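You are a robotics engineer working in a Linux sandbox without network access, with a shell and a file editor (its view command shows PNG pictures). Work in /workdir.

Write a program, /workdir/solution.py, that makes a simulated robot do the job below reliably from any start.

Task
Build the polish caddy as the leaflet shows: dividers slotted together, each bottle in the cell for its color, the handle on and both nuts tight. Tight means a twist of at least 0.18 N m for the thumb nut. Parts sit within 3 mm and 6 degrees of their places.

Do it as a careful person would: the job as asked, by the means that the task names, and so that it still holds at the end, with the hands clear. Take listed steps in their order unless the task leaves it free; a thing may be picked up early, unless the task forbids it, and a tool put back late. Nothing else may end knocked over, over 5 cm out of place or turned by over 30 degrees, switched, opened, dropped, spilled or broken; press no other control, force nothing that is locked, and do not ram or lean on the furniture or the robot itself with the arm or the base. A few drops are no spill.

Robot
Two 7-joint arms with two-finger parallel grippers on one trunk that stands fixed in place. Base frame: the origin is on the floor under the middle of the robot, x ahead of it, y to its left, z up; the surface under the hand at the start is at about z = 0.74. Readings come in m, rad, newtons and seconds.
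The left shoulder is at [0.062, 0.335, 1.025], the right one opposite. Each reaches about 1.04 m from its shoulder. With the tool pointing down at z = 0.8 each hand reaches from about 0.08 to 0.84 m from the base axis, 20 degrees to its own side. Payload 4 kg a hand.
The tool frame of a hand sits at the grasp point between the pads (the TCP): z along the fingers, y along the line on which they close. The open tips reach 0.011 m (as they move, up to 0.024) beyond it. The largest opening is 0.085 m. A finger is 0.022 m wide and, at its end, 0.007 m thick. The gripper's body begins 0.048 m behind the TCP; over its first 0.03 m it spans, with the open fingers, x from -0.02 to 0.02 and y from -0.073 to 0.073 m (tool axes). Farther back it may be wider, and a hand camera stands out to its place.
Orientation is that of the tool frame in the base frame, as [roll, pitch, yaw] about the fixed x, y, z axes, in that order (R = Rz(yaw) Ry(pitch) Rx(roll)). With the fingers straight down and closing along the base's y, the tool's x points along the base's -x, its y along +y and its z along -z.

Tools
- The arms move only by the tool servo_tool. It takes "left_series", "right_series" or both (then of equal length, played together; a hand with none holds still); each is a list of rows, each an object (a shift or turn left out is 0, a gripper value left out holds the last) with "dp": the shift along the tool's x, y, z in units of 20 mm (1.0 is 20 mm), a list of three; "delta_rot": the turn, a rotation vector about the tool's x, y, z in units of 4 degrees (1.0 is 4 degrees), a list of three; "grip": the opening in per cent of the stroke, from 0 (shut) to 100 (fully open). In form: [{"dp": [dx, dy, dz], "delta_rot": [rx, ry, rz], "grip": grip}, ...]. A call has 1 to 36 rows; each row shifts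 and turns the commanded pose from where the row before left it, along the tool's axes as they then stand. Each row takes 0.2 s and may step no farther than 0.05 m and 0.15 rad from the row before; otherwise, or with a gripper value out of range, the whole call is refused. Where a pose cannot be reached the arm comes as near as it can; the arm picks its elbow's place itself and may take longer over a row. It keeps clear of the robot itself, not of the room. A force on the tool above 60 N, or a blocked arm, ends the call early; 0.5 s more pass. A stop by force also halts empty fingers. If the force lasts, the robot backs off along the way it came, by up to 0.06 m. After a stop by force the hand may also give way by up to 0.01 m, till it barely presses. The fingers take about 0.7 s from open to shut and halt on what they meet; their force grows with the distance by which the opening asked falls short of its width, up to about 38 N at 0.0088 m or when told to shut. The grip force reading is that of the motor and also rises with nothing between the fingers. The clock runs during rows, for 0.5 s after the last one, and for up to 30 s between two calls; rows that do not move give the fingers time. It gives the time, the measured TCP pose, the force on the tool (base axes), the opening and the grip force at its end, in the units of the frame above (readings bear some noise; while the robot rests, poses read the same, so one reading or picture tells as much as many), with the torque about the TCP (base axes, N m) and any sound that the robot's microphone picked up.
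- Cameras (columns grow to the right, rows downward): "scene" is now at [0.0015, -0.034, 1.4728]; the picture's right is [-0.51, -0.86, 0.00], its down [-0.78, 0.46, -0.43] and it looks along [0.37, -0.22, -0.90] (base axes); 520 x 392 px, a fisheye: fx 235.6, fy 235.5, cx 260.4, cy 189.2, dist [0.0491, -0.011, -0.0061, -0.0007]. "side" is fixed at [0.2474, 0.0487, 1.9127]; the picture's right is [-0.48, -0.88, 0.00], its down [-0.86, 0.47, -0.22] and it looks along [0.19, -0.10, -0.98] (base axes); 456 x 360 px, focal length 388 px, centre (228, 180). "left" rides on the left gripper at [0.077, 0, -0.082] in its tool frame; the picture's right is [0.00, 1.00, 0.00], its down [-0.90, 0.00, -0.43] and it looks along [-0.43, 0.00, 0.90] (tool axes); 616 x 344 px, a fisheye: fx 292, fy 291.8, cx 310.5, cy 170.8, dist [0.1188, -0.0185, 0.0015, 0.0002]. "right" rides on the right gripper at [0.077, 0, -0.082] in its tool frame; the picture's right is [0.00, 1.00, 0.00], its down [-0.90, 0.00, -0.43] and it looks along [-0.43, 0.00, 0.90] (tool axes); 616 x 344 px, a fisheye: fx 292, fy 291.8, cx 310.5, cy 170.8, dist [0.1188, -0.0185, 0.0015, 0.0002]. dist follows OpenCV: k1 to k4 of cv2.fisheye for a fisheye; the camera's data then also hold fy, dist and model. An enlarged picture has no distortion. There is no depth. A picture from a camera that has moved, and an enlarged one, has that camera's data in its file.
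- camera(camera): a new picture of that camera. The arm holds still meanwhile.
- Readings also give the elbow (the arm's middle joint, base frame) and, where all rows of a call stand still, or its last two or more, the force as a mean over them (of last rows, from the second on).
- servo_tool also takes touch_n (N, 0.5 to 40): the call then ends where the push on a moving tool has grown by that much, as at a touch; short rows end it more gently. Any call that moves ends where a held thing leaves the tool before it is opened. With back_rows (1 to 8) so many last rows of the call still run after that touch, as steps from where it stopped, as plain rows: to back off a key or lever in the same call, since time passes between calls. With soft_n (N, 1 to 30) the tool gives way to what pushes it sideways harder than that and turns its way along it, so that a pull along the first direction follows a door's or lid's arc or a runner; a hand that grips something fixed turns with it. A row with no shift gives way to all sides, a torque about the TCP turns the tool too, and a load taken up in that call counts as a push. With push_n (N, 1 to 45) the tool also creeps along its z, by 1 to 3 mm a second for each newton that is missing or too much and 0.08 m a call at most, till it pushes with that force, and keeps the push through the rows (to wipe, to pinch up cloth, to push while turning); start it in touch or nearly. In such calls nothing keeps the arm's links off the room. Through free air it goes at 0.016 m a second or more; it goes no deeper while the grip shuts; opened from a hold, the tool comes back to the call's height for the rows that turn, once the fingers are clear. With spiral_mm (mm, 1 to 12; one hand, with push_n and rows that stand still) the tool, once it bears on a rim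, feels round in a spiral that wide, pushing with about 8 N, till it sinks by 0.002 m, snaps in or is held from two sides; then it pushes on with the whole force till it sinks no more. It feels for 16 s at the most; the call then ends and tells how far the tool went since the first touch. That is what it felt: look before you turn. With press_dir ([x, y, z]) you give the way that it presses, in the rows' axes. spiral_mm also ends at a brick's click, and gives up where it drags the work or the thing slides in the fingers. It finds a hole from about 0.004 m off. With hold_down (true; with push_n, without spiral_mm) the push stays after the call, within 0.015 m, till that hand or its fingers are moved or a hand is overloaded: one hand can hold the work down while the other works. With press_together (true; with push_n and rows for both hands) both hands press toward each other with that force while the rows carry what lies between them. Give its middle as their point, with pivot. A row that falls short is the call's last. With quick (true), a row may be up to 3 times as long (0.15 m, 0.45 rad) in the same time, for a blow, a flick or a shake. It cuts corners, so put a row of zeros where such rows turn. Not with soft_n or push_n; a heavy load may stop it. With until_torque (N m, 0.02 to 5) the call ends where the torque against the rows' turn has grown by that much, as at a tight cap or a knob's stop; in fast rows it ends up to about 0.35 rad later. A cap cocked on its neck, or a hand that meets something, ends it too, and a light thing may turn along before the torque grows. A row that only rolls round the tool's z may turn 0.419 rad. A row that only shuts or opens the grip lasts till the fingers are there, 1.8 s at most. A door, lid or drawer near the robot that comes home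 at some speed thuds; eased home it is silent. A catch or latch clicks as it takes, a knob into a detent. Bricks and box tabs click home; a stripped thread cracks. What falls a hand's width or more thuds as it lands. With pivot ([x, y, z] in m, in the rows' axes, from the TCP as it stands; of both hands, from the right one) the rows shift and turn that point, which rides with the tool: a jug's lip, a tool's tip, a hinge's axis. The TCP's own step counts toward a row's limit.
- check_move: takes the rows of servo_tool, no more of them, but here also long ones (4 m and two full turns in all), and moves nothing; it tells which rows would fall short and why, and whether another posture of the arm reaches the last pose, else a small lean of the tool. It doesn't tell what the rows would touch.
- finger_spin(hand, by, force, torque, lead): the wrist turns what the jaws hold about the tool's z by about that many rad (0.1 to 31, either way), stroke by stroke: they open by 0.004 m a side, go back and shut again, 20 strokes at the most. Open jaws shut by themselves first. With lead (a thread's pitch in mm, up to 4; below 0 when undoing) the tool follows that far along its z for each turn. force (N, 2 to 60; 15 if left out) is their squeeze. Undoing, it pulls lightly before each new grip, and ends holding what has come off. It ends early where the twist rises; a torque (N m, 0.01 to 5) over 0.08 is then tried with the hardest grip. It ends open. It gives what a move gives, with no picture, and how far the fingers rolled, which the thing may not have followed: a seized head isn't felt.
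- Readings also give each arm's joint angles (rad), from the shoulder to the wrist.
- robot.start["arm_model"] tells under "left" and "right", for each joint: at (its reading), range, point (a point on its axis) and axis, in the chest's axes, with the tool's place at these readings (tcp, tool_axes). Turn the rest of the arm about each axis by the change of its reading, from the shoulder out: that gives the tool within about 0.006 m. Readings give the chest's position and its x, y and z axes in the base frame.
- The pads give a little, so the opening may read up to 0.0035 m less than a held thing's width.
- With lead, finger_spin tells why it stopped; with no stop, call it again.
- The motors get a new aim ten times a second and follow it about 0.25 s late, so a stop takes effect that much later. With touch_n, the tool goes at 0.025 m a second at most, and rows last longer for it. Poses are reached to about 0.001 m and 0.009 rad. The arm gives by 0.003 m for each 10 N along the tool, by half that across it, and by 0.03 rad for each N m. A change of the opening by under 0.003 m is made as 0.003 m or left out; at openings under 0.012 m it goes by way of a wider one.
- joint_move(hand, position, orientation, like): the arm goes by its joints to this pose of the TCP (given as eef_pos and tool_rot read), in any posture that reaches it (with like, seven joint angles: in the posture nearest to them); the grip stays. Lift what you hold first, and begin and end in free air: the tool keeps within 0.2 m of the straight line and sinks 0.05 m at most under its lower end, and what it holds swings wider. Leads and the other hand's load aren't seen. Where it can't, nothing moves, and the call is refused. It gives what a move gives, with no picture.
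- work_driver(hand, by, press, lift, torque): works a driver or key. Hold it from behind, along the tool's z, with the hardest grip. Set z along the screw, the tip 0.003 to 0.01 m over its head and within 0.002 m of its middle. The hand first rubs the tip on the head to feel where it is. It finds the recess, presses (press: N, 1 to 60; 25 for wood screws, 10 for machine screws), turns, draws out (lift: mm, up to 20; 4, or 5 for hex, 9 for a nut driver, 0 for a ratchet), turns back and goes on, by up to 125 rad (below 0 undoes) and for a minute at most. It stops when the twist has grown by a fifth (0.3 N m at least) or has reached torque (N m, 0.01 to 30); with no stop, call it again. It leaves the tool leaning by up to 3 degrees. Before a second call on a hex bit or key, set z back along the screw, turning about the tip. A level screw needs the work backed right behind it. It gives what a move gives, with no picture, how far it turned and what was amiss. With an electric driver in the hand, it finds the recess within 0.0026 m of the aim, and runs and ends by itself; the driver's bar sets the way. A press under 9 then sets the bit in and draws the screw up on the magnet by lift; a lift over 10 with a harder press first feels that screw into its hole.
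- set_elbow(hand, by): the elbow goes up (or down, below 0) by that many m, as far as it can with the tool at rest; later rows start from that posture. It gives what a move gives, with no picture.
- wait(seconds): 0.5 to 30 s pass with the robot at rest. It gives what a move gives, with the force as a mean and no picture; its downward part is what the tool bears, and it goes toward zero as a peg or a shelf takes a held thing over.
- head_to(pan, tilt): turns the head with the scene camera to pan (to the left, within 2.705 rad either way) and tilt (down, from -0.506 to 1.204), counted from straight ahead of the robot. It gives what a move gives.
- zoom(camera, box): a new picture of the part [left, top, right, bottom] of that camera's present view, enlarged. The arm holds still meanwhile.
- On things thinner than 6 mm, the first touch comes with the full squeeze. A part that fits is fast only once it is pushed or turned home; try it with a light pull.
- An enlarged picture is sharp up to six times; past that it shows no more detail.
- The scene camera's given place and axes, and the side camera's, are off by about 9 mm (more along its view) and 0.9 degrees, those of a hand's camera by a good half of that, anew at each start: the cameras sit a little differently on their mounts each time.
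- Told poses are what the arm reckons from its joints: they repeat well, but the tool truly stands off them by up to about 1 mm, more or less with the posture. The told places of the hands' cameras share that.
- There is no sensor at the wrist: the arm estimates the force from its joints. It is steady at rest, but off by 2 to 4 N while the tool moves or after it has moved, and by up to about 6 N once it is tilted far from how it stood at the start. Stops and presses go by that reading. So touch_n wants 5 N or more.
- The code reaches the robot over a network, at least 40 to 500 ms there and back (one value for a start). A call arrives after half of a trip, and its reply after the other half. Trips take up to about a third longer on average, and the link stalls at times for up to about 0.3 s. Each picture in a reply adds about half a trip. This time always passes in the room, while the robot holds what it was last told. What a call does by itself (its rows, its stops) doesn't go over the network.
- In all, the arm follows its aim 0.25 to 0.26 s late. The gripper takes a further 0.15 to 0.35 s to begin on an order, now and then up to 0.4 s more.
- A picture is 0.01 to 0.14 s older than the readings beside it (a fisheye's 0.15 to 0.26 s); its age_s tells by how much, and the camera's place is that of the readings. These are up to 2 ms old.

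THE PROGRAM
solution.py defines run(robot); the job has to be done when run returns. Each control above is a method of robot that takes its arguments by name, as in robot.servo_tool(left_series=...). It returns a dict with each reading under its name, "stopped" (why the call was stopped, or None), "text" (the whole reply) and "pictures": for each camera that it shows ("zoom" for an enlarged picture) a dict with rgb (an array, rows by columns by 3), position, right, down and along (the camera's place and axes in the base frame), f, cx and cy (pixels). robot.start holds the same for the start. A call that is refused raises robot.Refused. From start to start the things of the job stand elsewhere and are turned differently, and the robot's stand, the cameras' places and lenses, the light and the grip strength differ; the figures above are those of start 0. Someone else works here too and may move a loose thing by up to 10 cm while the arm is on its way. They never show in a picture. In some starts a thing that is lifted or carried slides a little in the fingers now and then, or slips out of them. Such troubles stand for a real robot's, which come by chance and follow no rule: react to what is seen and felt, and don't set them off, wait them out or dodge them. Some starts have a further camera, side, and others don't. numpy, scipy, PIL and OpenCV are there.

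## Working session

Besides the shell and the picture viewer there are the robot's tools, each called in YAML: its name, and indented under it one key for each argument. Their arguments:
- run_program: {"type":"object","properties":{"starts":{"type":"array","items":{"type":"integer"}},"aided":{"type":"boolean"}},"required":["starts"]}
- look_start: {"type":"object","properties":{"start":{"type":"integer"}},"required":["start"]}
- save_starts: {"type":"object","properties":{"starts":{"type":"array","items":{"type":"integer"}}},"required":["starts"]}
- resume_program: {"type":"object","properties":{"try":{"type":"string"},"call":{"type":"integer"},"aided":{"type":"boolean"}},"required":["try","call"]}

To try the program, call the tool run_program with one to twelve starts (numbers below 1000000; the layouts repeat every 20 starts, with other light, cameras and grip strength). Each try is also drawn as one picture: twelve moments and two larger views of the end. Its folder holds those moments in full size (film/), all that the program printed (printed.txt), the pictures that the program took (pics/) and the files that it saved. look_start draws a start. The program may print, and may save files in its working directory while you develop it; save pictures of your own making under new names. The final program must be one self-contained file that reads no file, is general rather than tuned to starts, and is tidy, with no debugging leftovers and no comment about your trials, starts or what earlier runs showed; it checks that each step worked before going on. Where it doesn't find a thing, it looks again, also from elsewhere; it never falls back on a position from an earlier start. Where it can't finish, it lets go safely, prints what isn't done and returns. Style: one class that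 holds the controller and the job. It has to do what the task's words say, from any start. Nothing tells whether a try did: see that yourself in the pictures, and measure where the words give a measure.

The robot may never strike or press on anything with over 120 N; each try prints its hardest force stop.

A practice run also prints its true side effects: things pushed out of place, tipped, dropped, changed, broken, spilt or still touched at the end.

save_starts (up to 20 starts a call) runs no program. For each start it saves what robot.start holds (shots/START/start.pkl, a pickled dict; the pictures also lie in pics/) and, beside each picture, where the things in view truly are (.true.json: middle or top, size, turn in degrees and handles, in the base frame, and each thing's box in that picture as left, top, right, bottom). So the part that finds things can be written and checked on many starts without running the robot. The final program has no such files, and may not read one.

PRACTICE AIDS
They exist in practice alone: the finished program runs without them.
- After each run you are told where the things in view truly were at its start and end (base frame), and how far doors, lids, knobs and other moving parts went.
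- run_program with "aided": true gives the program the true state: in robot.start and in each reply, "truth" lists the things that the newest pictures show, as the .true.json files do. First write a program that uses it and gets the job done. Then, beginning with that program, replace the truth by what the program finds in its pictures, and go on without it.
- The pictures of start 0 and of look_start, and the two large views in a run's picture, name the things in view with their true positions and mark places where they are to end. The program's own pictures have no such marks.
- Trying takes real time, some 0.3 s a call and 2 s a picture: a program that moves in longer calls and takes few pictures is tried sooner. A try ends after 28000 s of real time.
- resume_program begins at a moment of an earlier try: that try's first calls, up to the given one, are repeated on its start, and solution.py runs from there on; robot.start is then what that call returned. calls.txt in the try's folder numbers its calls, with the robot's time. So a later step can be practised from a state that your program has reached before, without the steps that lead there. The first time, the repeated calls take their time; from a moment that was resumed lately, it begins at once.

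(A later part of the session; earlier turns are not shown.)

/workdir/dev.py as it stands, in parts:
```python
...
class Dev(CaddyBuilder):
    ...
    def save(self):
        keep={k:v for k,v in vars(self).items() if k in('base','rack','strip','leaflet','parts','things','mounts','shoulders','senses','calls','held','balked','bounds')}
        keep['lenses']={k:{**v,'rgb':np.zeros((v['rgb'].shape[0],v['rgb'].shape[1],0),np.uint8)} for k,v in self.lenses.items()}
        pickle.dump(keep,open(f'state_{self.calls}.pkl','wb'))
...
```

View /tmp/m.jpg

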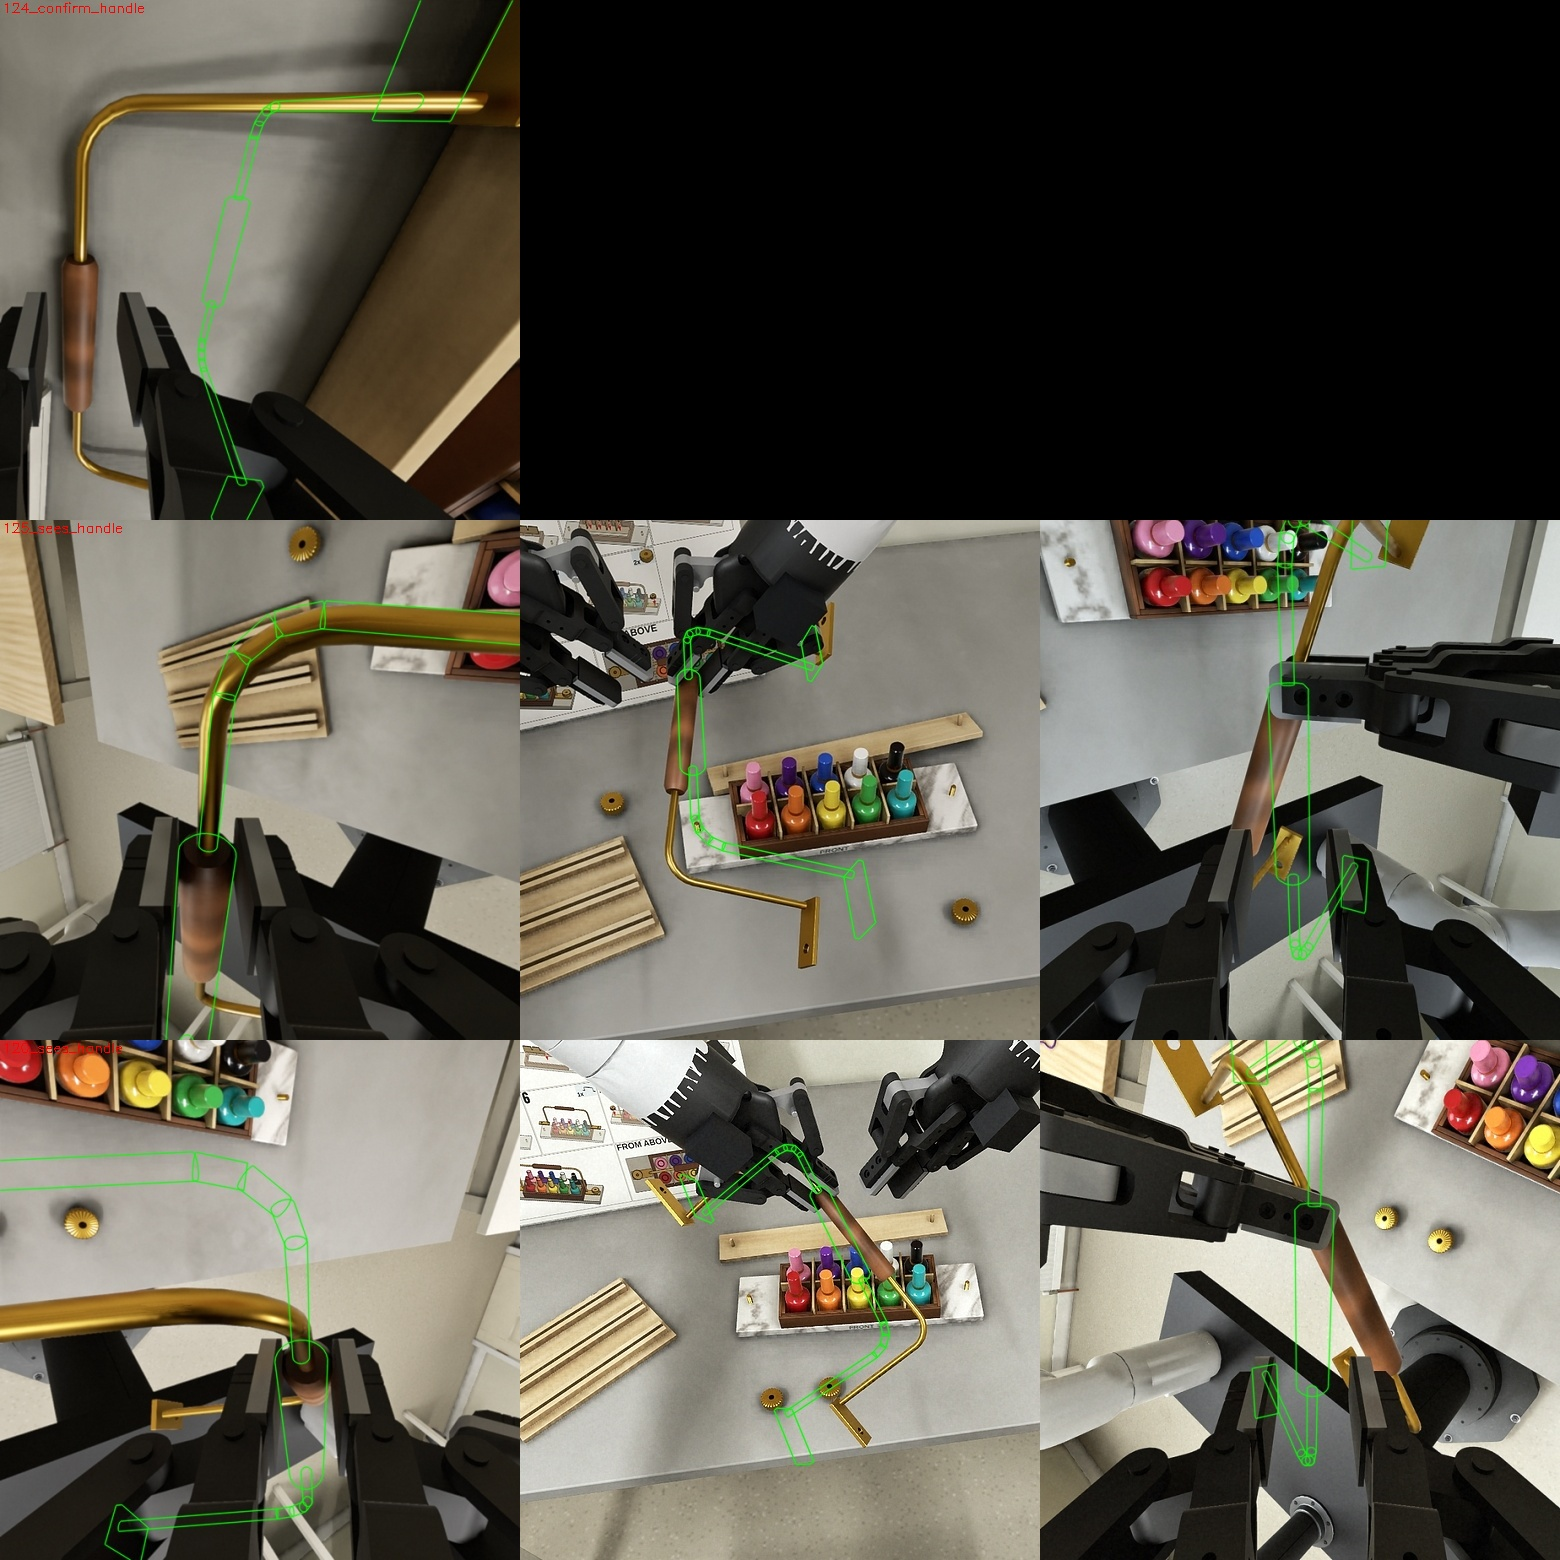

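```bash
cd /workdir && for s in 62 64 65 67 69 70 71; do echo "== $s"; sed -n '/INJECT handle/,/DONE handle/p' runs/038_start$s/log.txt | grep -E "PLAN|sees|pick|LOST|rummage|SHOVE" | cut -c1-190; done; python3 - <<'E'
from PIL import Image
import glob
fs=[f'runs/038_start63/{k}_sees_handle.jpg' for k in (125,128,132,136,140,146)]+[f'runs/038_start68/{k}_sees_handle.jpg' for k in (120,122,126,130,134,140)]
o=Image.new('RGB',(6*260,520))
for i,f in enumerate(fs):
    o.paste(Image.open(f).crop((0,0,520,520)).resize((260,260)),((i%6)*260,(i//6)*260))
o.save('/tmp/m.jpg')
E
```

```text
== 62
  #1354 LOST handle (428.5,-143.2,160.1,88.7)
  rummage handle True (464.5,-149.0,0.0,92.1) tilt 0 on None 120s
PLAN #1365 t1780 handle at (464.5,-149.0,0.0,92.1) right g4/9 w18 lean 0 effort 2.8 
  #1375 pick True 0.0175
== 64
  #897 LOST handle (546.6,-26.6,160.7,93.9)
  rummage handle True (614.2,-17.4,10.9,93.3) tilt 90 on handle's stand 619s
PLAN #917 t1448 handle at (614.2,-17.4,10.9,93.3) NONE
  #917 SHOVE
  rummage handle True (621.5,-14.9,10.9,-86.9) tilt 90 on None 484s
PLAN #945 t1613 handle at (621.5,-14.9,10.9,-86.9) right gimpro11/9 w18 lean 15 effort 60.1 handover (427.5,-104.1,222.7,-0.0) tilt 62 4s
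  #957 pick True 0.0172
  #958 LOST handle (621.9,-14.2,174.8,-86.9)
  rummage handle True (620.9,-40.1,10.9,-93.3) tilt 90 on None 445s
PLAN #978 t1786 handle at (620.9,-40.1,10.9,-93.3) left gimpro12/9 w18 lean 21 effort 60.6 handover (414.0,93.2,209.6,-163.9) tilt 58 3s
  #990 pick True 0.0175
  #992 LOST handle (497.4,36.4,176.1,-128.2)
  rummage handle True (653.0,-48.0,10.9,73.2) tilt 90 on None 73s
PLAN #1003 t1962 handle at (653.0,-48.0,10.9,73.2) right gimpro7/9 w18 lean 20 effort 55.1 handover (413.6,-89.3,203.7,162.5) tilt 55 11s
  #1014 pick True 0.0175
  [137] #1022 sees True 0.82/860 [-0.77 15.05  1.43  7.77 -0.19 -1.61]
  #1022 pick False 0.0261
PLAN #1031 t2052 handle at (288.7,-445.7,376.2,78.3) right gimpro7/9 w18 lean 29 effort 29.7 handover (463.1,-95.5,203.7,-167.5) tilt 55 0s
  [139] #1038 sees True 0.84/861 [ 1.47 -0.97 -0.43  0.05 -0.08 -1.77]
  [140] #1043 sees True 0.86/854 [-0.13 -0.03 -0.06  0.   -0.04 -0.04]
  #1050 pick True 0.0175
PLAN #1057 t2097 handle at (448.7,444.4,287.6,100.9) left g5/9 w18 lean 32 effort 2.1 
== 65
  #995 LOST handle (540.5,-3.5,175.3,-81.6)
  rummage handle True (551.6,-55.9,10.9,109.3) tilt 90 on None 39s
PLAN #1006 t2231 handle at (551.6,-55.9,10.9,109.3) right gimpro6/9 w18 lean 0 effort 39.1 handover (383.9,-84.4,219.1,162.5) tilt 57 7s
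  #1017 pick True 0.0177
  #1018 LOST handle (544.5,-59.7,159.6,108.9)
  rummage handle True (550.8,-59.8,10.9,-72.6) tilt 90 on None 39s
PLAN #1030 t2305 handle at (550.8,-59.8,10.9,-72.6) right gimpro6/9 w18 lean 0 effort 39.1 handover (383.9,-84.4,219.1,-17.5) tilt 57 8s
  #1041 pick True 0.0177
  [157] #1049 sees True 0.86/954 [-0.38 -8.15  1.57 -4.74 -0.39 -0.29]
  [158] #1054 sees True 0.86/981 [-0.09  0.43 -0.48  0.11 -0.07  0.01]
  #1062 pick True 0.0177
PLAN #1069 t2406 handle at (461.2,410.9,309.5,100.1) left g8/9 w18 lean 33 effort 2.9 
== 67
  #1047 LOST handle (598.9,166.3,180.0,-89.6)
  rummage handle False (598.9,166.3,180.0,-89.6) tilt 2 on None 422s
  rummage handle False (598.9,166.3,180.0,-89.6) tilt 2 on None 181s
  rummage handle False (598.9,166.3,180.0,-89.6) tilt 2 on None 172s
  rummage handle False (598.9,166.3,180.0,-89.6) tilt 2 on None 155s
  rummage handle True (618.5,157.1,10.9,95.8) tilt 90 on None 157s
PLAN #1135 t2256 handle at (618.5,157.1,10.9,95.8) left gimpro8/9 w18 lean 8 effort 41.4 handover (472.5,101.9,216.6,-0.0) tilt 59 2s
  #1146 pick True 0.0175
  [157] #1154 sees True 0.89/694 [-7.92 14.91  1.09  6.1   0.77  5.18]
  #1154 pick False 0.026
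PLAN #1163 t2406 handle at (277.2,496.5,365.8,100.3) left gimpro8/9 w18 lean 28 effort 30.5 handover (520.4,77.0,216.6,-30.0) tilt 59 0s
  [160] #1170 sees True 0.89/738 [ 0.03  0.34 -0.31  0.09 -0.08 -0.04]
  [161] #1175 sees True 0.89/711 [-0.34 -0.02 -0.04 -0.04  0.03  0.1 ]
  #1182 pick True 0.0175
PLAN #1189 t2448 handle at (456.5,-466.4,272.2,-101.9) right g3/9 w18 lean 29 effort 2.1 
== 69
  #886 LOST handle (415.4,-169.2,159.1,91.8)
  rummage handle True (457.0,-164.3,17.9,86.9) tilt 22 on None 563s
PLAN #906 t1325 handle at (457.0,-164.3,17.9,86.9) right g5/9 w18 lean 2 effort 3.6 
  #916 pick True 0.0177
== 70
  #971 LOST handle (468.7,-136.5,160.7,87.0)
  rummage handle True (507.8,-139.1,10.9,-90.9) tilt 90 on None 554s
PLAN #991 t1355 handle at (507.8,-139.1,10.9,-90.9) left gimpro6/9 w18 lean 0 effort 38.0 handover (516.1,84.4,219.1,-17.5) tilt 57 100s
  #1002 pick True 0.0176
  [133] #1010 sees True 0.91/717 [-0.5  15.02  1.76  7.79  0.1  -0.07]
  #1010 pick False 0.0253
PLAN #1020 t1536 handle at (265.8,507.6,363.1,101.0) left gimpro6/9 w18 lean 34 effort 30.4 handover (465.1,106.1,219.1,12.5) tilt 57 1s
  [135] #1027 sees True 0.82/711 [ 0.43 -0.21 -0.6  -0.27 -0.06 -0.38]
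  [136] #1032 sees True 0.83/701 [ 0.04  0.06  0.02  0.01  0.01 -0.05]
  #1039 pick True 0.0176
PLAN #1046 t1577 handle at (448.0,-494.9,246.6,-102.1) right g0/9 w18 lean 30 effort 2.8 
== 71
  #878 LOST handle (483.5,58.8,159.7,-94.5)
  rummage handle True (527.4,60.2,10.9,88.2) tilt 90 on None 378s
PLAN #898 t1728 handle at (527.4,60.2,10.9,88.2) right gimpro6/9 w18 lean 0 effort 38.0 handover (516.1,-84.4,219.1,17.5) tilt 57 56s
  #909 pick True 0.0175
  [132] #917 sees True 0.93/747 [ -0.58 -14.19   1.72  -7.4   -0.17   0.53]
  #917 pick False 0.0256
PLAN #926 t1917 handle at (272.7,-518.0,348.2,-101.9) right gimpro6/9 w18 lean 31 effort 30.4 handover (465.1,-106.1,219.1,-12.5) tilt 57 1s
  [134] #933 sees True 0.87/697 [-0.31  0.14 -0.34  0.05  0.1   0.32]
  [135] #938 sees True 0.87/693 [-0.14 -0.15  0.05 -0.25  0.05 -0.12]
  #945 pick True 0.0175
PLAN #952 t1965 handle at (448.9,469.2,261.8,100.3) left g2/9 w18 lean 33 effort 2.9 
```

View /tmp/m.jpg

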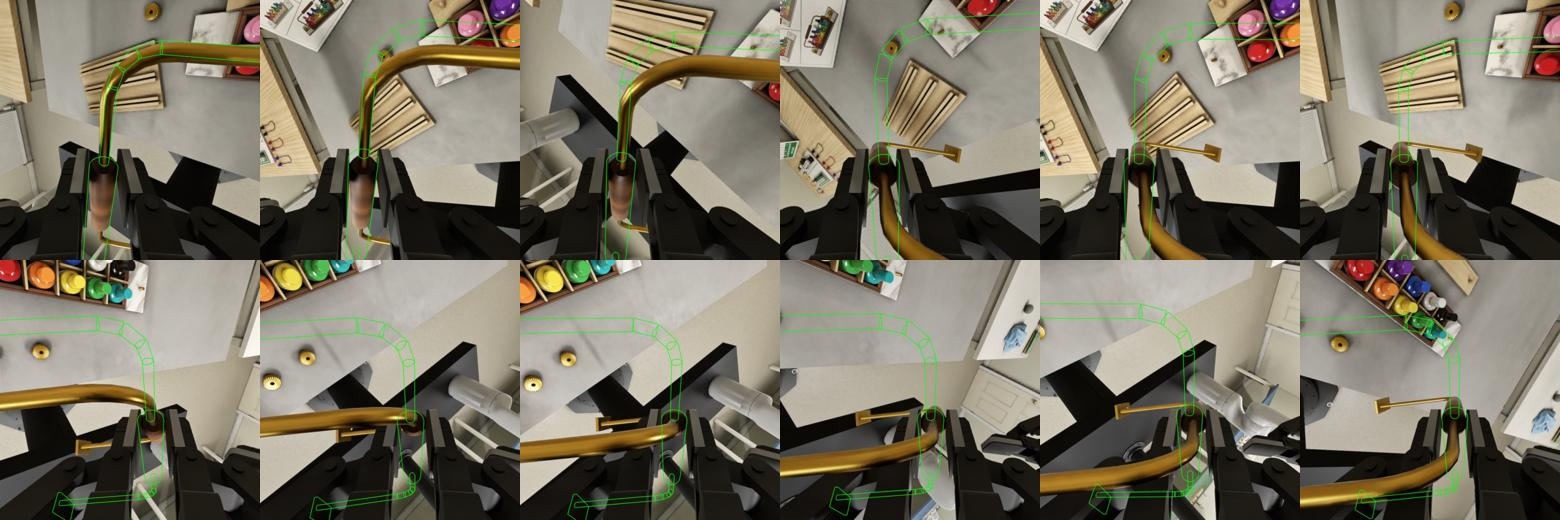

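```bash
cd /workdir && sed -n '/INJECT short/,/GAVEUP/p' runs/038_start65/log.txt | cut -c1-170 | grep -v "rest " | head -70; echo; sed -n '/INJECT handle/,/PLAN/p' runs/038_start67/log.txt | cut -c1-170 | grep -v "rest "
```

```text
INJECT short divider 4 here 0.00 (411.6,414.3,44.1,87.7)
  #302 LOST short divider 4 (411.0,414.8,164.1,87.7)
  [35] #313 inspect (461.1,268.0,14.2,-178.5) -> (419.5,326.9,7.1,-92.6) tilt 9 match 0.71 merit 0.63
  [36] #316 inspect (405.9,399.9,28.3,-85.9) -> (419.5,341.8,11.0,-92.9) tilt 10 match 0.74 merit 0.64
  [37] #319 inspect (406.3,285.4,38.2,-48.4) -> (419.6,338.5,10.1,-92.4) tilt 8 match 0.72 merit 0.63
  [38] #322 inspect (410.7,414.1,8.0,-92.1) -> (409.4,417.6,4.7,-92.5) tilt 1 match 0.69 merit 0.68
  rummage short divider 4 False (411.0,414.8,164.1,87.7) tilt 8 on None 366s
  [39] #330 inspect (506.7,-695.2,30.0,-85.1) -> (471.6,-670.5,13.9,-80.5) tilt 98 match 0.26 merit 0.15
  [40] #333 inspect (479.3,-730.2,3.9,-124.4) -> (505.8,-669.4,13.5,-90.9) tilt 89 match 0.10 merit -0.03
  [41] #336 inspect (455.6,-775.6,4.2,-105.4) -> (436.3,-738.1,37.2,-87.7) tilt 144 match 0.01 merit -0.04
  [42] #339 inspect (410.7,414.1,8.0,-92.1) -> (415.6,371.2,50.6,86.1) tilt 163 match 0.74 merit 0.65
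  rummage short divider 4 False (411.0,414.8,164.1,87.7) tilt 8 on None 168s
  [43] #347 inspect (972.9,-361.2,14.0,-84.9) -> (999.8,-350.2,-0.8,-50.4) tilt 11 match 0.00 merit 0.19
  [44] #350 inspect (551.0,-148.9,43.4,-86.0) -> (510.9,-122.9,36.0,-80.2) tilt 151 match 0.63 merit 0.49
  [45] #353 inspect (963.8,-230.7,1.7,-28.3) -> (1047.8,-280.8,54.6,148.2) tilt 123 match 0.00 merit 0.19
  [46] #356 inspect (410.7,414.1,8.0,-92.1) -> (420.3,346.5,6.2,-92.4) tilt 8 match 0.73 merit 0.67
  rummage short divider 4 False (411.0,414.8,164.1,87.7) tilt 8 on None 177s
  [47] #364 inspect (374.8,4.6,57.0,76.2) -> (413.2,15.7,26.4,-111.8) tilt 35 match 0.29 merit 0.24
  [48] #367 inspect (429.4,-1.2,58.4,96.1) -> (467.1,-3.9,0.4,-91.1) tilt 12 match 0.95 merit 0.87
  [49] #370 inspect (440.8,-69.1,72.4,-81.0) -> (458.9,12.9,39.3,-92.9) tilt 164 match 0.71 merit 0.59
  [50] #373 inspect (410.7,414.1,8.0,-92.1) -> (420.3,355.4,8.3,-92.9) tilt 10 match 0.74 merit 0.66
  rummage short divider 4 True (467.1,-3.9,0.4,-91.1) tilt 12 on None 336s
PLAN #373 t720 short divider 4 at (467.1,-3.9,0.4,-91.1) NONE
  #373 SHOVE
  #373 shoved
  #373 DOUBT
  [52] #381 inspect (460.6,267.4,16.2,-178.2) -> (414.9,330.2,48.5,-90.3) tilt 164 match 0.69 merit 0.60
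  [53] #384 inspect (411.8,397.7,27.5,-86.3) -> (420.0,341.3,8.4,-92.1) tilt 7 match 0.72 merit 0.65
  [54] #387 inspect (426.1,261.7,15.6,-122.3) -> (418.9,321.1,9.1,-92.4) tilt 7 match 0.67 merit 0.60
  [55] #390 inspect (410.7,414.1,8.0,-92.1) -> (420.0,340.3,8.1,-92.1) tilt 7 match 0.74 merit 0.67
  rummage short divider 4 False (467.1,-3.9,0.4,-91.1) tilt 12 on None 375s
  [56] #398 inspect (500.9,-728.9,30.5,-103.8) -> (481.4,-668.3,13.0,-89.8) tilt 90 match 0.13 merit -0.02
  [57] #401 inspect (472.6,-698.6,21.3,-14.9) -> (470.8,-668.7,15.4,-80.1) tilt 99 match 0.27 merit 0.16
  [58] #404 inspect (453.3,-774.8,9.0,-105.8) -> (419.4,-750.6,39.4,-85.6) tilt 145 match 0.00 merit -0.05
  [59] #407 inspect (410.7,414.1,8.0,-92.1) -> (420.3,359.0,9.2,-92.9) tilt 11 match 0.74 merit 0.65
  rummage short divider 4 False (467.1,-3.9,0.4,-91.1) tilt 12 on None 341s
  [60] #415 inspect (971.7,-359.0,18.4,-81.7) -> (1019.7,-359.6,37.0,24.5) tilt 84 match 0.00 merit 0.19
  [61] #418 inspect (550.6,-150.6,45.5,-85.1) -> (527.5,-98.1,1.8,-82.5) tilt 30 match 0.66 merit 0.49
  [62] #421 inspect (980.3,-207.1,22.0,-22.1) -> (1039.6,-297.7,53.1,146.0) tilt 114 match 0.00 merit 0.19
  [63] #424 inspect (410.7,414.1,8.0,-92.1) -> (420.2,347.6,7.3,-92.4) tilt 8 match 0.73 merit 0.65
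  rummage short divider 4 False (467.1,-3.9,0.4,-91.1) tilt 12 on None 326s
  [64] #432 inspect (411.2,-128.4,20.2,-176.4) -> (412.5,-54.5,53.3,-90.4) tilt 180 match 0.63 merit 0.48
  [65] #435 inspect (375.4,10.5,62.3,-107.6) -> (418.1,-1.2,44.8,-65.7) tilt 71 match 0.36 merit 0.31
  [66] #438 inspect (431.5,45.9,54.9,-70.4) -> (463.0,45.7,23.5,-98.8) tilt 35 match 0.52 merit 0.40
  [67] #441 inspect (410.7,414.1,8.0,-92.1) -> (419.8,344.7,7.5,-92.5) tilt 8 match 0.74 merit 0.67
  rummage short divider 4 False (467.1,-3.9,0.4,-91.1) tilt 12 on None 318s
  [68] #449 inspect (453.7,286.7,24.5,1.2) -> (419.0,320.4,8.0,-92.5) tilt 9 match 0.68 merit 0.61
  [69] #452 inspect (374.3,43.5,64.1,-89.4) -> (375.9,-11.9,53.9,-90.4) tilt 90 match 0.48 merit 0.52
  [70] #455 inspect (533.4,100.8,87.4,-82.2) -> (532.5,-2.9,139.0,-86.0) tilt 40 match 0.57 merit 0.49
  [71] #458 inspect (410.7,414.1,8.0,-92.1) -> (420.4,355.2,4.4,-92.6) tilt 9 match 0.73 merit 0.65
  rummage short divider 4 False (467.1,-3.9,0.4,-91.1) tilt 12 on None 293s
  [72] #466 inspect (717.8,113.1,124.0,-91.6) -> (694.1,162.1,52.2,-99.4) tilt 38 match 0.80 merit 0.58
  [73] #469 inspect (444.2,-82.3,41.6,173.7) -> (464.7,-27.2,6.1,-94.2) tilt 20 match 0.67 merit 0.52
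  [74] #472 inspect (717.9,161.7,122.2,107.5) -> (686.4,177.2,64.2,79.5) tilt 42 match 0.66 merit 0.59
  [75] #475 inspect (410.7,414.1,8.0,-92.1) -> (420.0,350.6,15.6,85.7) tilt 21 match 0.75 merit 0.63
  rummage short divider 4 False (467.1,-3.9,0.4,-91.1) tilt 12 on None 172s
GAVEUP short divider 4 the short divider 4 is not to be found

INJECT handle here 0.00 (599.2,165.7,60.4,-89.6)
  #1047 LOST handle (598.9,166.3,180.0,-89.6)
  [133] #1055 confirm handle's stand False 0.11/247 moved [-0.  0. -0.]
  locate handle's stand False 
  [134] #1058 inspect (727.4,167.5,23.2,95.4) -> (619.4,156.6,27.0,95.8) tilt 96 match 0.72 merit 0.83
  [135] #1061 inspect (695.4,253.9,65.0,112.8) -> (620.2,156.7,26.9,95.6) tilt 96 match 0.73 merit 0.84
  [136] #1064 inspect (696.9,106.0,105.8,95.9) -> (620.3,156.9,26.7,95.6) tilt 96 match 0.73 merit 0.83
  [137] #1067 inspect (598.9,162.3,8.0,90.5) -> (620.1,156.7,27.1,95.6) tilt 96 match 0.75 merit 0.84
  rummage handle False (598.9,166.3,180.0,-89.6) tilt 2 on None 422s
  [138] #1075 inspect (547.4,-708.4,152.5,7.9) -> (599.7,-930.6,150.5,115.2) tilt 162 match 0.02 merit -0.07
  [139] #1078 inspect (542.3,-721.4,134.7,148.5) -> (371.2,-938.6,83.8,46.0) tilt 83 match 0.18 merit 0.14
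  [140] #1081 inspect (581.9,-695.8,129.4,177.9) -> (409.0,-890.1,91.2,-118.7) tilt 35 match 0.04 merit 0.03
  [141] #1084 inspect (598.9,162.3,8.0,90.5) -> (619.7,156.5,27.0,95.6) tilt 96 match 0.75 merit 0.84
  rummage handle False (598.9,166.3,180.0,-89.6) tilt 2 on None 181s
  [142] #1092 inspect (632.6,74.6,137.3,-87.3) -> (619.8,157.0,27.3,95.6) tilt 96 match 0.74 merit 0.85
  [143] #1095 inspect (608.0,71.2,156.6,165.1) -> (618.8,157.0,27.4,95.9) tilt 96 match 0.69 merit 0.75
  [144] #1098 inspect (579.4,52.5,140.4,85.6) -> (720.7,167.1,16.8,95.3) tilt 84 match 0.27 merit 0.37
  [145] #1101 inspect (598.9,162.3,8.0,90.5) -> (619.5,156.9,27.3,95.7) tilt 96 match 0.72 merit 0.82
  rummage handle False (598.9,166.3,180.0,-89.6) tilt 2 on None 172s
  [146] #1109 inspect (433.5,29.2,202.0,106.6) -> (721.6,168.0,15.2,96.2) tilt 84 match 0.25 merit 0.32
  [147] #1112 inspect (653.3,25.1,133.5,-126.0) -> (618.6,156.3,26.5,96.3) tilt 95 match 0.72 merit 0.84
  [148] #1115 inspect (435.3,-10.2,196.7,98.4) -> (722.3,168.4,14.9,96.9) tilt 84 match 0.27 merit 0.36
  [149] #1118 inspect (598.9,162.3,8.0,90.5) -> (619.8,156.4,26.7,95.6) tilt 96 match 0.75 merit 0.84
  rummage handle False (598.9,166.3,180.0,-89.6) tilt 2 on None 155s
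  [150] #1126 inspect (494.3,51.8,219.2,100.3) -> (724.2,168.6,17.3,96.5) tilt 86 match 0.23 merit 0.29
  [151] #1129 inspect (444.7,-38.8,122.1,77.8) -> (726.4,163.0,16.9,91.2) tilt 86 match 0.25 merit 0.35
  [152] #1132 inspect (453.0,12.5,186.6,83.6) -> (726.4,164.0,16.2,91.8) tilt 85 match 0.21 merit 0.33
  [153] #1135 inspect (598.9,162.3,8.0,90.5) -> (619.2,156.6,27.0,95.5) tilt 96 match 0.76 merit 0.86
  rummage handle True (618.5,157.1,10.9,95.8) tilt 90 on None 157s
PLAN #1135 t2256 handle at (618.5,157.1,10.9,95.8) left gimpro8/9 w18 lean 8 effort 41.4 handover (472.5,101.9,216.6,-0.0) tilt 59 2s
```

```bash
cd /workdir && cat src/f_survey.py; ls runs/038_start65 | grep -E "^0(3[0-9])"; grep -n "short divider 4" runs/038_start65/log.txt | head; sed -n '/PLAN.*short divider 4/,/INJECT/p' runs/038_start65/log.txt | head -12 | cut -c1-170
```

```text
    # ---- Getting to know the table ----

    def visit(self, hand, point, side, tilt, distance):
        """Takes a hand to a vantage, kept above everything."""
        tool = self.vantage(hand, point, side, tilt, distance)
        room = self.headroom(self.skyline(), place(tool, hand_cloud(STROKE))).min()
        self.travel(hand, self.within_reach(hand, lifted(tool, max(0.01 - room, 0))))

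    def portrait(self, name, thing, margin=0.02):
        return self.look(name, place(thing.pose, corners(self.assembly(thing).pieces)), margin)

    def overview(self):
        """Pictures of the whole table, with both hands out of the way."""
        for hand in HANDS:
            self.rest(hand)
        return ([self.look("scene", (0.54, y, TABLE), 0.36) for y in (0.28, -0.1, -0.48)]
                + [self.look(hand, (0.56, y, TABLE), 0.45) for hand, y in zip(HANDS, (0.05, -0.15))])

    def search(self, views, thing):
        """Finds a thing in these pictures, or else in further ones from over the table."""
        if self.locate(views, thing):
            return
        self.things = {other.name: other for other in self.others(thing)}
        for hand, x, y in (("right", 0.42, -0.5), ("right", 0.68, -0.3), ("right", 0.42, -0.15),
                           ("left", 0.42, 0.2), ("left", 0.68, 0.05)):
            point = np.array([x, y, TABLE])
            self.visit(hand, point, bearing(point - self.shoulders[hand]) + 100 * DEG * np.sign(y), 20 * DEG, 0.42)
            view = self.look(hand, point, 0.3)
            self.rest(hand)
            if self.locate([view], thing):
                return
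        raise RuntimeError(f"the {thing.name} is not to be found")

    def calibrate(self):
        """Finds how the cameras sit on their mounts, from pictures of the base; gives those pictures."""
        views, mounts = [], {name: Record(pose=pose(), play=play(6, 0.6)) for name in HANDS}
        middle = place(self.base.pose, (0, 0, 0.02))
        for hand in HANDS:
            for side, tilt, distance in ((-80, 25, 0.27), (0, 40, 0.34), (80, 25, 0.36)):
                self.visit(hand, middle, bearing(middle - self.shoulders[hand]) + side * DEG, tilt * DEG, distance)
                views.append(self.portrait(hand, self.base, 0.03))
            self.rest(hand)
            views.append(self.portrait(hand, self.base, 0.03))
        scene = self.portrait("scene", self.base, 0.04)
        in_scene, base = self.assembly(self.base), self.assembly(self.base)
        scene.play = play(9, 0.9)
        self.fit([scene], [in_scene], [], np.geomspace(14 * MM, MM, 7))
        if in_scene.match < 0.5:
            return None
        self.locate(views[1::4] + views[2::4], self.base)
        base.pose = max(self.base.pose @ spins(2), key=lambda frame: frame[:3, 0] @ in_scene.pose[:3, 0])
        for view in views:
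            view.mount, view.play = mounts[view.name], play(0.5, 0.09)
        self.fit(views, [base], [], np.array([16, 10, 6, 3, 1.5, 0.8]) * MM, mounts.values())
        if min(self.settle([view], self.base, base.pose, 1.5 * MM).match for view in views) < 0.4:
            return None
        self.note(self.base, base.pose)
        scene.pose = base.pose @ np.linalg.inv(in_scene.pose) @ scene.pose
        self.mounts["scene"] = np.linalg.inv(camera_pose(self.lenses["scene"])) @ scene.pose
        for hand in HANDS:
            self.mounts[hand] = self.mounts[hand] @ mounts[hand].pose
        return views + [scene]

    def lettering(self, view, frame):
        """How much fine print a picture shows on the front of a base that stands so; None without a clear sight."""
        patch = np.broadcast_arrays(np.arange(-24, 24, 0.5), -47.5, np.arange(3.5, 11, 0.5)[:, None])
        face = place(frame, np.stack(patch, 2) * MM)
        uv, depth = self.pixels(view, face)
        sight = view.pose[:3, 3] - face.mean((0, 1))
        detail = -frame[:3, 1] @ sight / (sight @ sight) * view.f * MM  # pixels per mm
        if detail < 0.5 or (uv < 0).any() or (uv > view.rgb.shape[1::-1]).any():
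            return None
        limit = self.nearest(view, uv.reshape(-1, 2), self.solids(view, self.others(self.base) + view.arms))[1]
        if (limit < depth.ravel()).mean() > 0.02:
            return None
        level = np.log(self.sample(view.rgb, uv).mean(2) + 12)
        return (level - gaussian_filter1d(level, 5, axis=1))[:, 16:-16].std(0).mean()

    def face_front(self, views):
        """Turns the base's frame so that its FRONT print is at -y."""
        frames = [self.base.pose @ turn for turn in spins(2)]
        for hand, side in ((None, 0), ("left", 130), ("right", -130), ("left", 45), ("right", -45)):
            if hand:
                self.visit(hand, self.base.pose[:3, 3], side * DEG, 45 * DEG, 0.3)
                views = [self.portrait(hand, self.base)]
                self.rest(hand)
            marks = [[mark for view in views if (mark := self.lettering(view, frame)) is not None] for frame in frames]
            votes = [np.median(seen) - 0.06 if seen else 0 for seen in marks]
            if abs(votes[0] - votes[1]) > 0.025:
                self.note(self.base, frames[np.argmax(votes)])
                self.base.postures = spins(30, np.pi, bearing(self.base.pose[:3, 0]) - np.pi / 2)
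                return
        raise RuntimeError("the front of the base cannot be made out")

    def survey(self):
        for hand in HANDS:
            self.rest(hand)
        self.call("head_to", pan=-0.15, tilt=1.0)
        self.call("wait", seconds=0.5)
        self.lenses["scene"] = self.call("camera", camera="scene")["pictures"]["scene"]
        for _ in range(3):
            views = self.overview()[:3]
            for thing in (self.leaflet, self.base):
                self.search(views, thing)
            if portraits := self.calibrate():
                break
        else:
            raise RuntimeError("the cameras do not agree on where the base is")
        views = self.overview()
        loose = sorted((part for part in self.parts if not part.on), key=lambda part: part.name == "white bottle")
        for thing in [self.leaflet, self.strip, self.rack] + loose:
            self.search(views, thing)
        self.face_front(portraits)
        racks = [self.portrait(name, self.rack) for name in ("scene", "left")]
        same, turned = (self.settle(racks, self.rack, self.rack.pose @ turn, 4 * MM) for turn in spins(2))
        self.note(self.rack, (turned if turned.match > same.match + 0.08 else same).pose)
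        self.rack.postures = spins(30, np.pi, bearing(self.rack.pose[:3, 0]) - np.pi / 2)
        first, second = self.parts[-2:]
        if (first.pose - second.pose)[:3, 3] @ self.base.pose[:3, 0] < 0:
            first.pose, second.pose = second.pose, first.pose
        footprints = [place(thing.pose, corners(thing.pieces))[:, :2] for thing in self.things.values()]
        self.bounds = ConvexHull(np.vstack(footprints)).equations  # the table reaches at least this far

    def refresh(self, part):
        """Looks whether anything has been moved, and gives the pictures; the base and this part have to be found."""
        views = self.overview()
        carried = [grip.part for grip in self.held.values()]
        standing = [thing for thing in self.others(self.leaflet, *carried) if not thing.on]
        missing = [thing for thing in standing if not self.confirm(views, thing, 5 * MM, 0.45)]
        for thing in missing + [part] * (part.name not in self.things):
            if thing is (part.on or part) or thing is self.base:
                self.search(views, thing)
            else:
                self.locate(views, thing)
        return views
030.pkl
030_gauge_short_divider_3.jpg
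031.pkl
031_gauge_short_divider_3.jpg
032_over.jpg
033.pkl
033_confirm_rack.jpg
034.pkl
034_confirm_rack.jpg
035_inspect_short_divider_4.jpg
036_inspect_short_divider_4.jpg
037_inspect_short_divider_4.jpg
038_inspect_short_divider_4.jpg
039_inspect_short_divider_4.jpg
143:PLAN #287 t379 short divider 4 at (410.7,414.1,8.0,-92.1) left g4/18 w3 lean 0 effort 4.7 
147:INJECT short divider 4 here 0.00 (411.6,414.3,44.1,87.7)
148:  #302 LOST short divider 4 (411.0,414.8,164.1,87.7)
153:  rummage short divider 4 False (411.0,414.8,164.1,87.7) tilt 8 on None 366s
158:  rummage short divider 4 False (411.0,414.8,164.1,87.7) tilt 8 on None 168s
163:  rummage short divider 4 False (411.0,414.8,164.1,87.7) tilt 8 on None 177s
168:  rummage short divider 4 True (467.1,-3.9,0.4,-91.1) tilt 12 on None 336s
169:PLAN #373 t720 short divider 4 at (467.1,-3.9,0.4,-91.1) NONE
177:  rummage short divider 4 False (467.1,-3.9,0.4,-91.1) tilt 12 on None 375s
182:  rummage short divider 4 False (467.1,-3.9,0.4,-91.1) tilt 12 on None 341s
PLAN #287 t379 short divider 4 at (410.7,414.1,8.0,-92.1) left g4/18 w3 lean 0 effort 4.7 
  [33] #291 confirm rack True 0.87/203 moved [2.03 0.57 0.03]
  [34] #294 confirm rack True 0.86/194 moved [ 0.15 -0.11 -0.08]
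  #297 pick True 0.0029
INJECT short divider 4 here 0.00 (411.6,414.3,44.1,87.7)
PLAN #373 t720 short divider 4 at (467.1,-3.9,0.4,-91.1) NONE
  #373 SHOVE
  #373 shoved
  #373 DOUBT
  [52] #381 inspect (460.6,267.4,16.2,-178.2) -> (414.9,330.2,48.5,-90.3) tilt 164 match 0.69 merit 0.60
  [53] #384 inspect (411.8,397.7,27.5,-86.3) -> (420.0,341.3,8.4,-92.1) tilt 7 match 0.72 merit 0.65
  [54] #387 inspect (426.1,261.7,15.6,-122.3) -> (418.9,321.1,9.1,-92.4) tilt 7 match 0.67 merit 0.60
```

```bash
cd /workdir && cat src/d_fit.py
```

```text
    # ---- Fitting models to pictures ----

    @staticmethod
    def pixels(view, points):
        """Picture positions and depths of base-frame points."""
        local = (np.asarray(points) - view.pose[:3, 3]) @ view.pose[:3, :3]
        return view.centre + view.f * local[..., :2] / np.maximum(local[..., 2:], 1e-3), local[..., 2]

    @staticmethod
    def sample(image, uv):
        uv = np.asarray(uv, np.float32)
        return cv2.remap(image, uv[..., 0], uv[..., 1], cv2.INTER_LINEAR, borderMode=cv2.BORDER_REPLICATE)

    @staticmethod
    def tint(rgb):
        """Two hue measures and a damped brightness; their steps depend little on light and shadow."""
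        return np.log(np.float32(rgb) + 12) @ TINT

    def solids(self, view, things):
        """The pieces of these things that reach into the picture."""
        found, size = [], view.rgb.shape[1::-1]
        for thing in things:
            for part in thing.pieces:
                uv, depth = self.pixels(view, place(thing.pose, part.points))
                low, high = uv.min(0), uv.max(0)
                if depth.max() > 0.01 and (high > 0).all() and (low < size).all():
                    found.append(Record(thing=thing, part=part, uv=uv, depth=depth, low=low, high=high))
        return found

    @staticmethod
    def nearest(view, uv, solids):
        """For each picture point the index of the solid seen there (-1 for the table) and its depth."""
        rays = np.float32(np.c_[(uv - view.centre) / view.f, np.ones(len(uv))])
        depth = (TABLE - 2 * MM - view.pose[2, 3]) / np.minimum(rays @ view.pose[2, :3], -1e-3)
        index = np.full(len(uv), -1)
        for k, solid in enumerate(solids):
            close = np.flatnonzero(((uv >= solid.low) & (uv <= solid.high)).all(1))
            if len(close):
                planes = np.float32(solid.part.planes @ np.linalg.inv(solid.thing.pose) @ view.pose)
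                slope = rays[close] @ planes[:, :3].T
                cut = -planes[:, 3] / np.where(np.abs(slope) < 1e-9, 1e-9, slope)
                enter = np.where(slope < 0, cut, 0).max(1)
                hit = (enter > 0.01) & (enter < np.minimum(np.where(slope < 0, np.inf, cut).min(1), depth[close]))
                depth[close[hit]], index[close[hit]] = enter[hit], k
        return index, depth

    def outline(self, view, things, scenery, keen):
        """Visible points on the outlines of the things, with normals and the step in tint to expect."""
        solids = self.solids(view, things + scenery + view.arms)
        size, rows = np.array(view.rgb.shape[1::-1]), []
        for k, solid in enumerate(solids):
            owner = [i for i, thing in enumerate(things) if thing is solid.thing]
            if not owner or solid.depth.min() < 0.01:
                continue
            ring = cv2.convexHull(solid.uv.astype(np.float32), returnPoints=False)[:, 0]
            a, b = ring, np.roll(ring, -1)
            sides = solid.uv[b] - solid.uv[a]
            lengths = np.linalg.norm(sides, axis=1) + 1e-9
            marks = np.r_[0, np.cumsum(lengths)]
            at = np.arange(1, marks[-1], min(4.0, marks[-1] / 24))
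            side = np.searchsorted(marks, at, "right") - 1
            share = ((at - marks[side]) / lengths[side])[:, None]
            uv = solid.uv[a[side]] + share * sides[side]
            near, far = (1 - share) / solid.depth[a[side], None], share / solid.depth[b[side], None]
            points = (near * solid.part.points[a[side]] + far * solid.part.points[b[side]]) / (near + far)
            normals = sides[side] @ [[0, -1], [1, 0]] / lengths[side, None]
            row = np.c_[points, uv, normals, np.tile([owner[0], k], (len(at), 1)), 1 / (near + far)]
            rows.append(row[((uv > 4) & (uv < size - 5)).all(1)])
        rows = np.vstack(rows + [np.zeros((0, 10))])
        uv, normals, own = rows[:, 3:5], rows[:, 5:7], rows[:, 8].astype(int)
        index, depth = self.nearest(view, np.vstack([uv + d * normals for d in (-1, 1.5, 4)]), solids)
        inner, outer, beyond = index.reshape(3, -1)
        trust = np.where(depth.reshape(3, -1)[1] - rows[:, 9] < 3 * MM, 0.2, 1.0)  # edges in contact lie in shadow
        stuffs = np.array([solid.part.stuff for solid in solids] + ["table"])
        tints = self.tint([COLOURS[stuff] for stuff in stuffs])
        step = tints[outer] - tints[own]
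        faint = np.linalg.norm(step, axis=1) < 0.06  # like against like: just a step in shading, either way
        apart = np.array([all(solid.thing is not thing for thing in things) for solid in solids] + [True])[outer]
        step[faint] = (0, 0, 0.06)
        keep = (inner == own) & (stuffs[outer] == stuffs[beyond]) & (stuffs[outer] != "robot") & (~faint | apart & keen)
        return Record(points=rows[keep, :3], uv=uv[keep], normals=normals[keep], step=step[keep], faint=faint[keep],
                      owner=rows[keep, 7].astype(int), trust=trust[keep], view=view)

    def profiles(self, edge, things, reach):
        """At each offset along the outline's normals, how well the picture shows the expected step, and how steeply."""
        view = edge.view
        depth = np.median(self.pixels(view, self.spots(edge, things))[1])
        stride = max(0.5, reach * view.f / depth / 20)
        count = int(max(reach * view.f / depth, 2.5) / stride)
        width = max(view.blur, 0.8 * stride) / stride
        margin = int(3 * width) + 1
        offsets = np.arange(-count - margin, count + margin + 1) * stride
        image = cv2.GaussianBlur(view.rgb.astype(np.float32), (0, 0), max(0.6, 0.5 * stride))
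        colours = self.sample(image, edge.uv[:, None] + edge.normals[:, None] * offsets[:, None])
        wanted = edge.step / (edge.step ** 2).sum(1, keepdims=True)
        level = np.einsum("nsc,nc->ns", self.tint(colours), wanted)
        response = gaussian_filter1d(level, width, axis=1, order=1) * width * np.sqrt(2 * np.pi)
        response[edge.faint] = np.abs(response[edge.faint])
        steepness = np.linalg.norm(gaussian_filter1d(colours, width, axis=1, order=1), axis=2)
        return offsets[margin:-margin], response[:, margin:-margin], steepness[:, margin:-margin]

    @staticmethod
    def spots(edge, things):
        frames = np.array([thing.pose for thing in things])[edge.owner]
        return np.einsum("nij,nj->ni", frames[:, :3, :3], edge.points) + frames[:, :3, 3]

    def slopes(self, edge, things):
        """Outline points in the base frame, their pixels, and how a shift moves those along the normals."""
        view, spots = edge.view, self.spots(edge, things)
        uv, depth = self.pixels(view, spots)
        lean = -(edge.normals * (uv - view.centre)).sum(1)
        return spots, uv, np.c_[edge.normals * view.f, lean] / depth[:, None] @ view.pose[:3, :3].T

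    @staticmethod
    def leverage(frame, spots, slopes):
        """Pixel motion for each of the six small motions of a frame."""
        return np.hstack([slopes @ frame[:3, :3], np.cross(spots - frame[:3, 3], slopes) @ frame[:3, :3]])

    def match(self, edge, things, reach):
        """Sets, for each outline point, the picture edge that it belongs to and that edge's strength."""
        offsets, response, steepness = self.profiles(edge, things, reach)
        peak = (response[:, 1:-1] >= response[:, :-2]) & (response[:, 1:-1] > response[:, 2:])
        merit = peak * np.minimum(response[:, 1:-1], 0.8) * (1 - 0.5 * (offsets[1:-1] / offsets[-1]) ** 2)
        # Tints draw an edge toward its dark side, so its exact place is taken from the plain colours.
        close = np.abs(offsets[1:-1] - offsets[merit.argmax(1) + 1, None]) <= 1.5 * edge.view.blur
        best, rows = (steepness[:, 1:-1] * close).argmax(1) + 1, np.arange(len(merit))
        before, top, after = (steepness[rows, best + k] for k in (-1, 0, 1))
        shift = np.clip(0.5 * (before - after) / np.minimum(before - 2 * top + after, -1e-9), -0.5, 0.5)
        edge.target = edge.uv + edge.normals * (offsets[best] + shift * (offsets[1] - offsets[0]))[:, None]
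        edge.strength = np.clip(merit.max(1) / 0.3 - 0.3, 0, 1)

    def fit(self, views, things, scenery, reaches, mounts=(), keen=False):
        """Moves things and views (and camera mounts) within their play until the outlines lie on the pictures' edges.

        Leaves in each thing the number of its outline points in view and the share of them that are matched.
        """
        items = things + views + list(mounts)
        starts = [item.pose.copy() for item in items]
        stiffness = np.concatenate([1 / np.maximum(item.play, 1e-7) ** 2 for item in items])
        own = np.zeros((len(items), 6))
        for reach in reaches:
            edges = [edge for edge in (self.outline(view, things, scenery, keen) for view in views) if len(edge.uv)]
            for edge in edges:
                self.match(edge, things, reach)
            for loosen in (1.0, 0.6, 0.35, 0.35):
                matrix, pull = np.diag(stiffness), -stiffness * own.ravel()
                for edge in edges:
                    spots, uv, slopes = self.slopes(edge, things)
                    scale = np.linalg.norm(slopes, axis=1)
                    edge.miss = ((edge.target - uv) * edge.normals).sum(1)
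                    edge.noise = np.hypot(0.5 * edge.view.blur, 0.1 * MM * scale)
                    spread = np.hypot(edge.noise, 0.4 * loosen * reach * scale)
                    weight = edge.view.weight * edge.trust * edge.strength / (3 * spread) ** 2
                    weight /= (1 + (edge.miss / spread) ** 2) ** 2
                    jacobian = np.zeros((len(uv), len(items), 6))
                    for k, item in enumerate(items):
                        if k < len(things):
                            jacobian[:, k] = self.leverage(item.pose, spots, slopes) * (edge.owner == k)[:, None]
                        elif item is edge.view or item is edge.view.mount:
                            jacobian[:, k] = -self.leverage(edge.view.pose, spots, slopes)
                    jacobian = jacobian.reshape(len(uv), -1)
                    matrix += jacobian.T @ (jacobian * weight[:, None])
                    pull += jacobian.T @ (edge.miss * weight)
                own += np.linalg.solve(matrix, pull).reshape(-1, 6)
                for item, start, motion in zip(items, starts, own):
                    shared = sum(own[k] for k, other in enumerate(items) if other is getattr(item, "mount", None))
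                    item.pose = start @ pose(*np.split(motion + shared, 2))
        for k, thing in enumerate(things):
            trust = [edge.trust * (edge.owner == k) for edge in edges]
            good = [edge.strength * (np.abs(edge.miss) < 3 * edge.noise) for edge in edges]
            thing.seen = sum(t.sum() for t in trust)
            thing.match = sum(t @ g for t, g in zip(trust, good)) / max(thing.seen, 1)
        return edges
```

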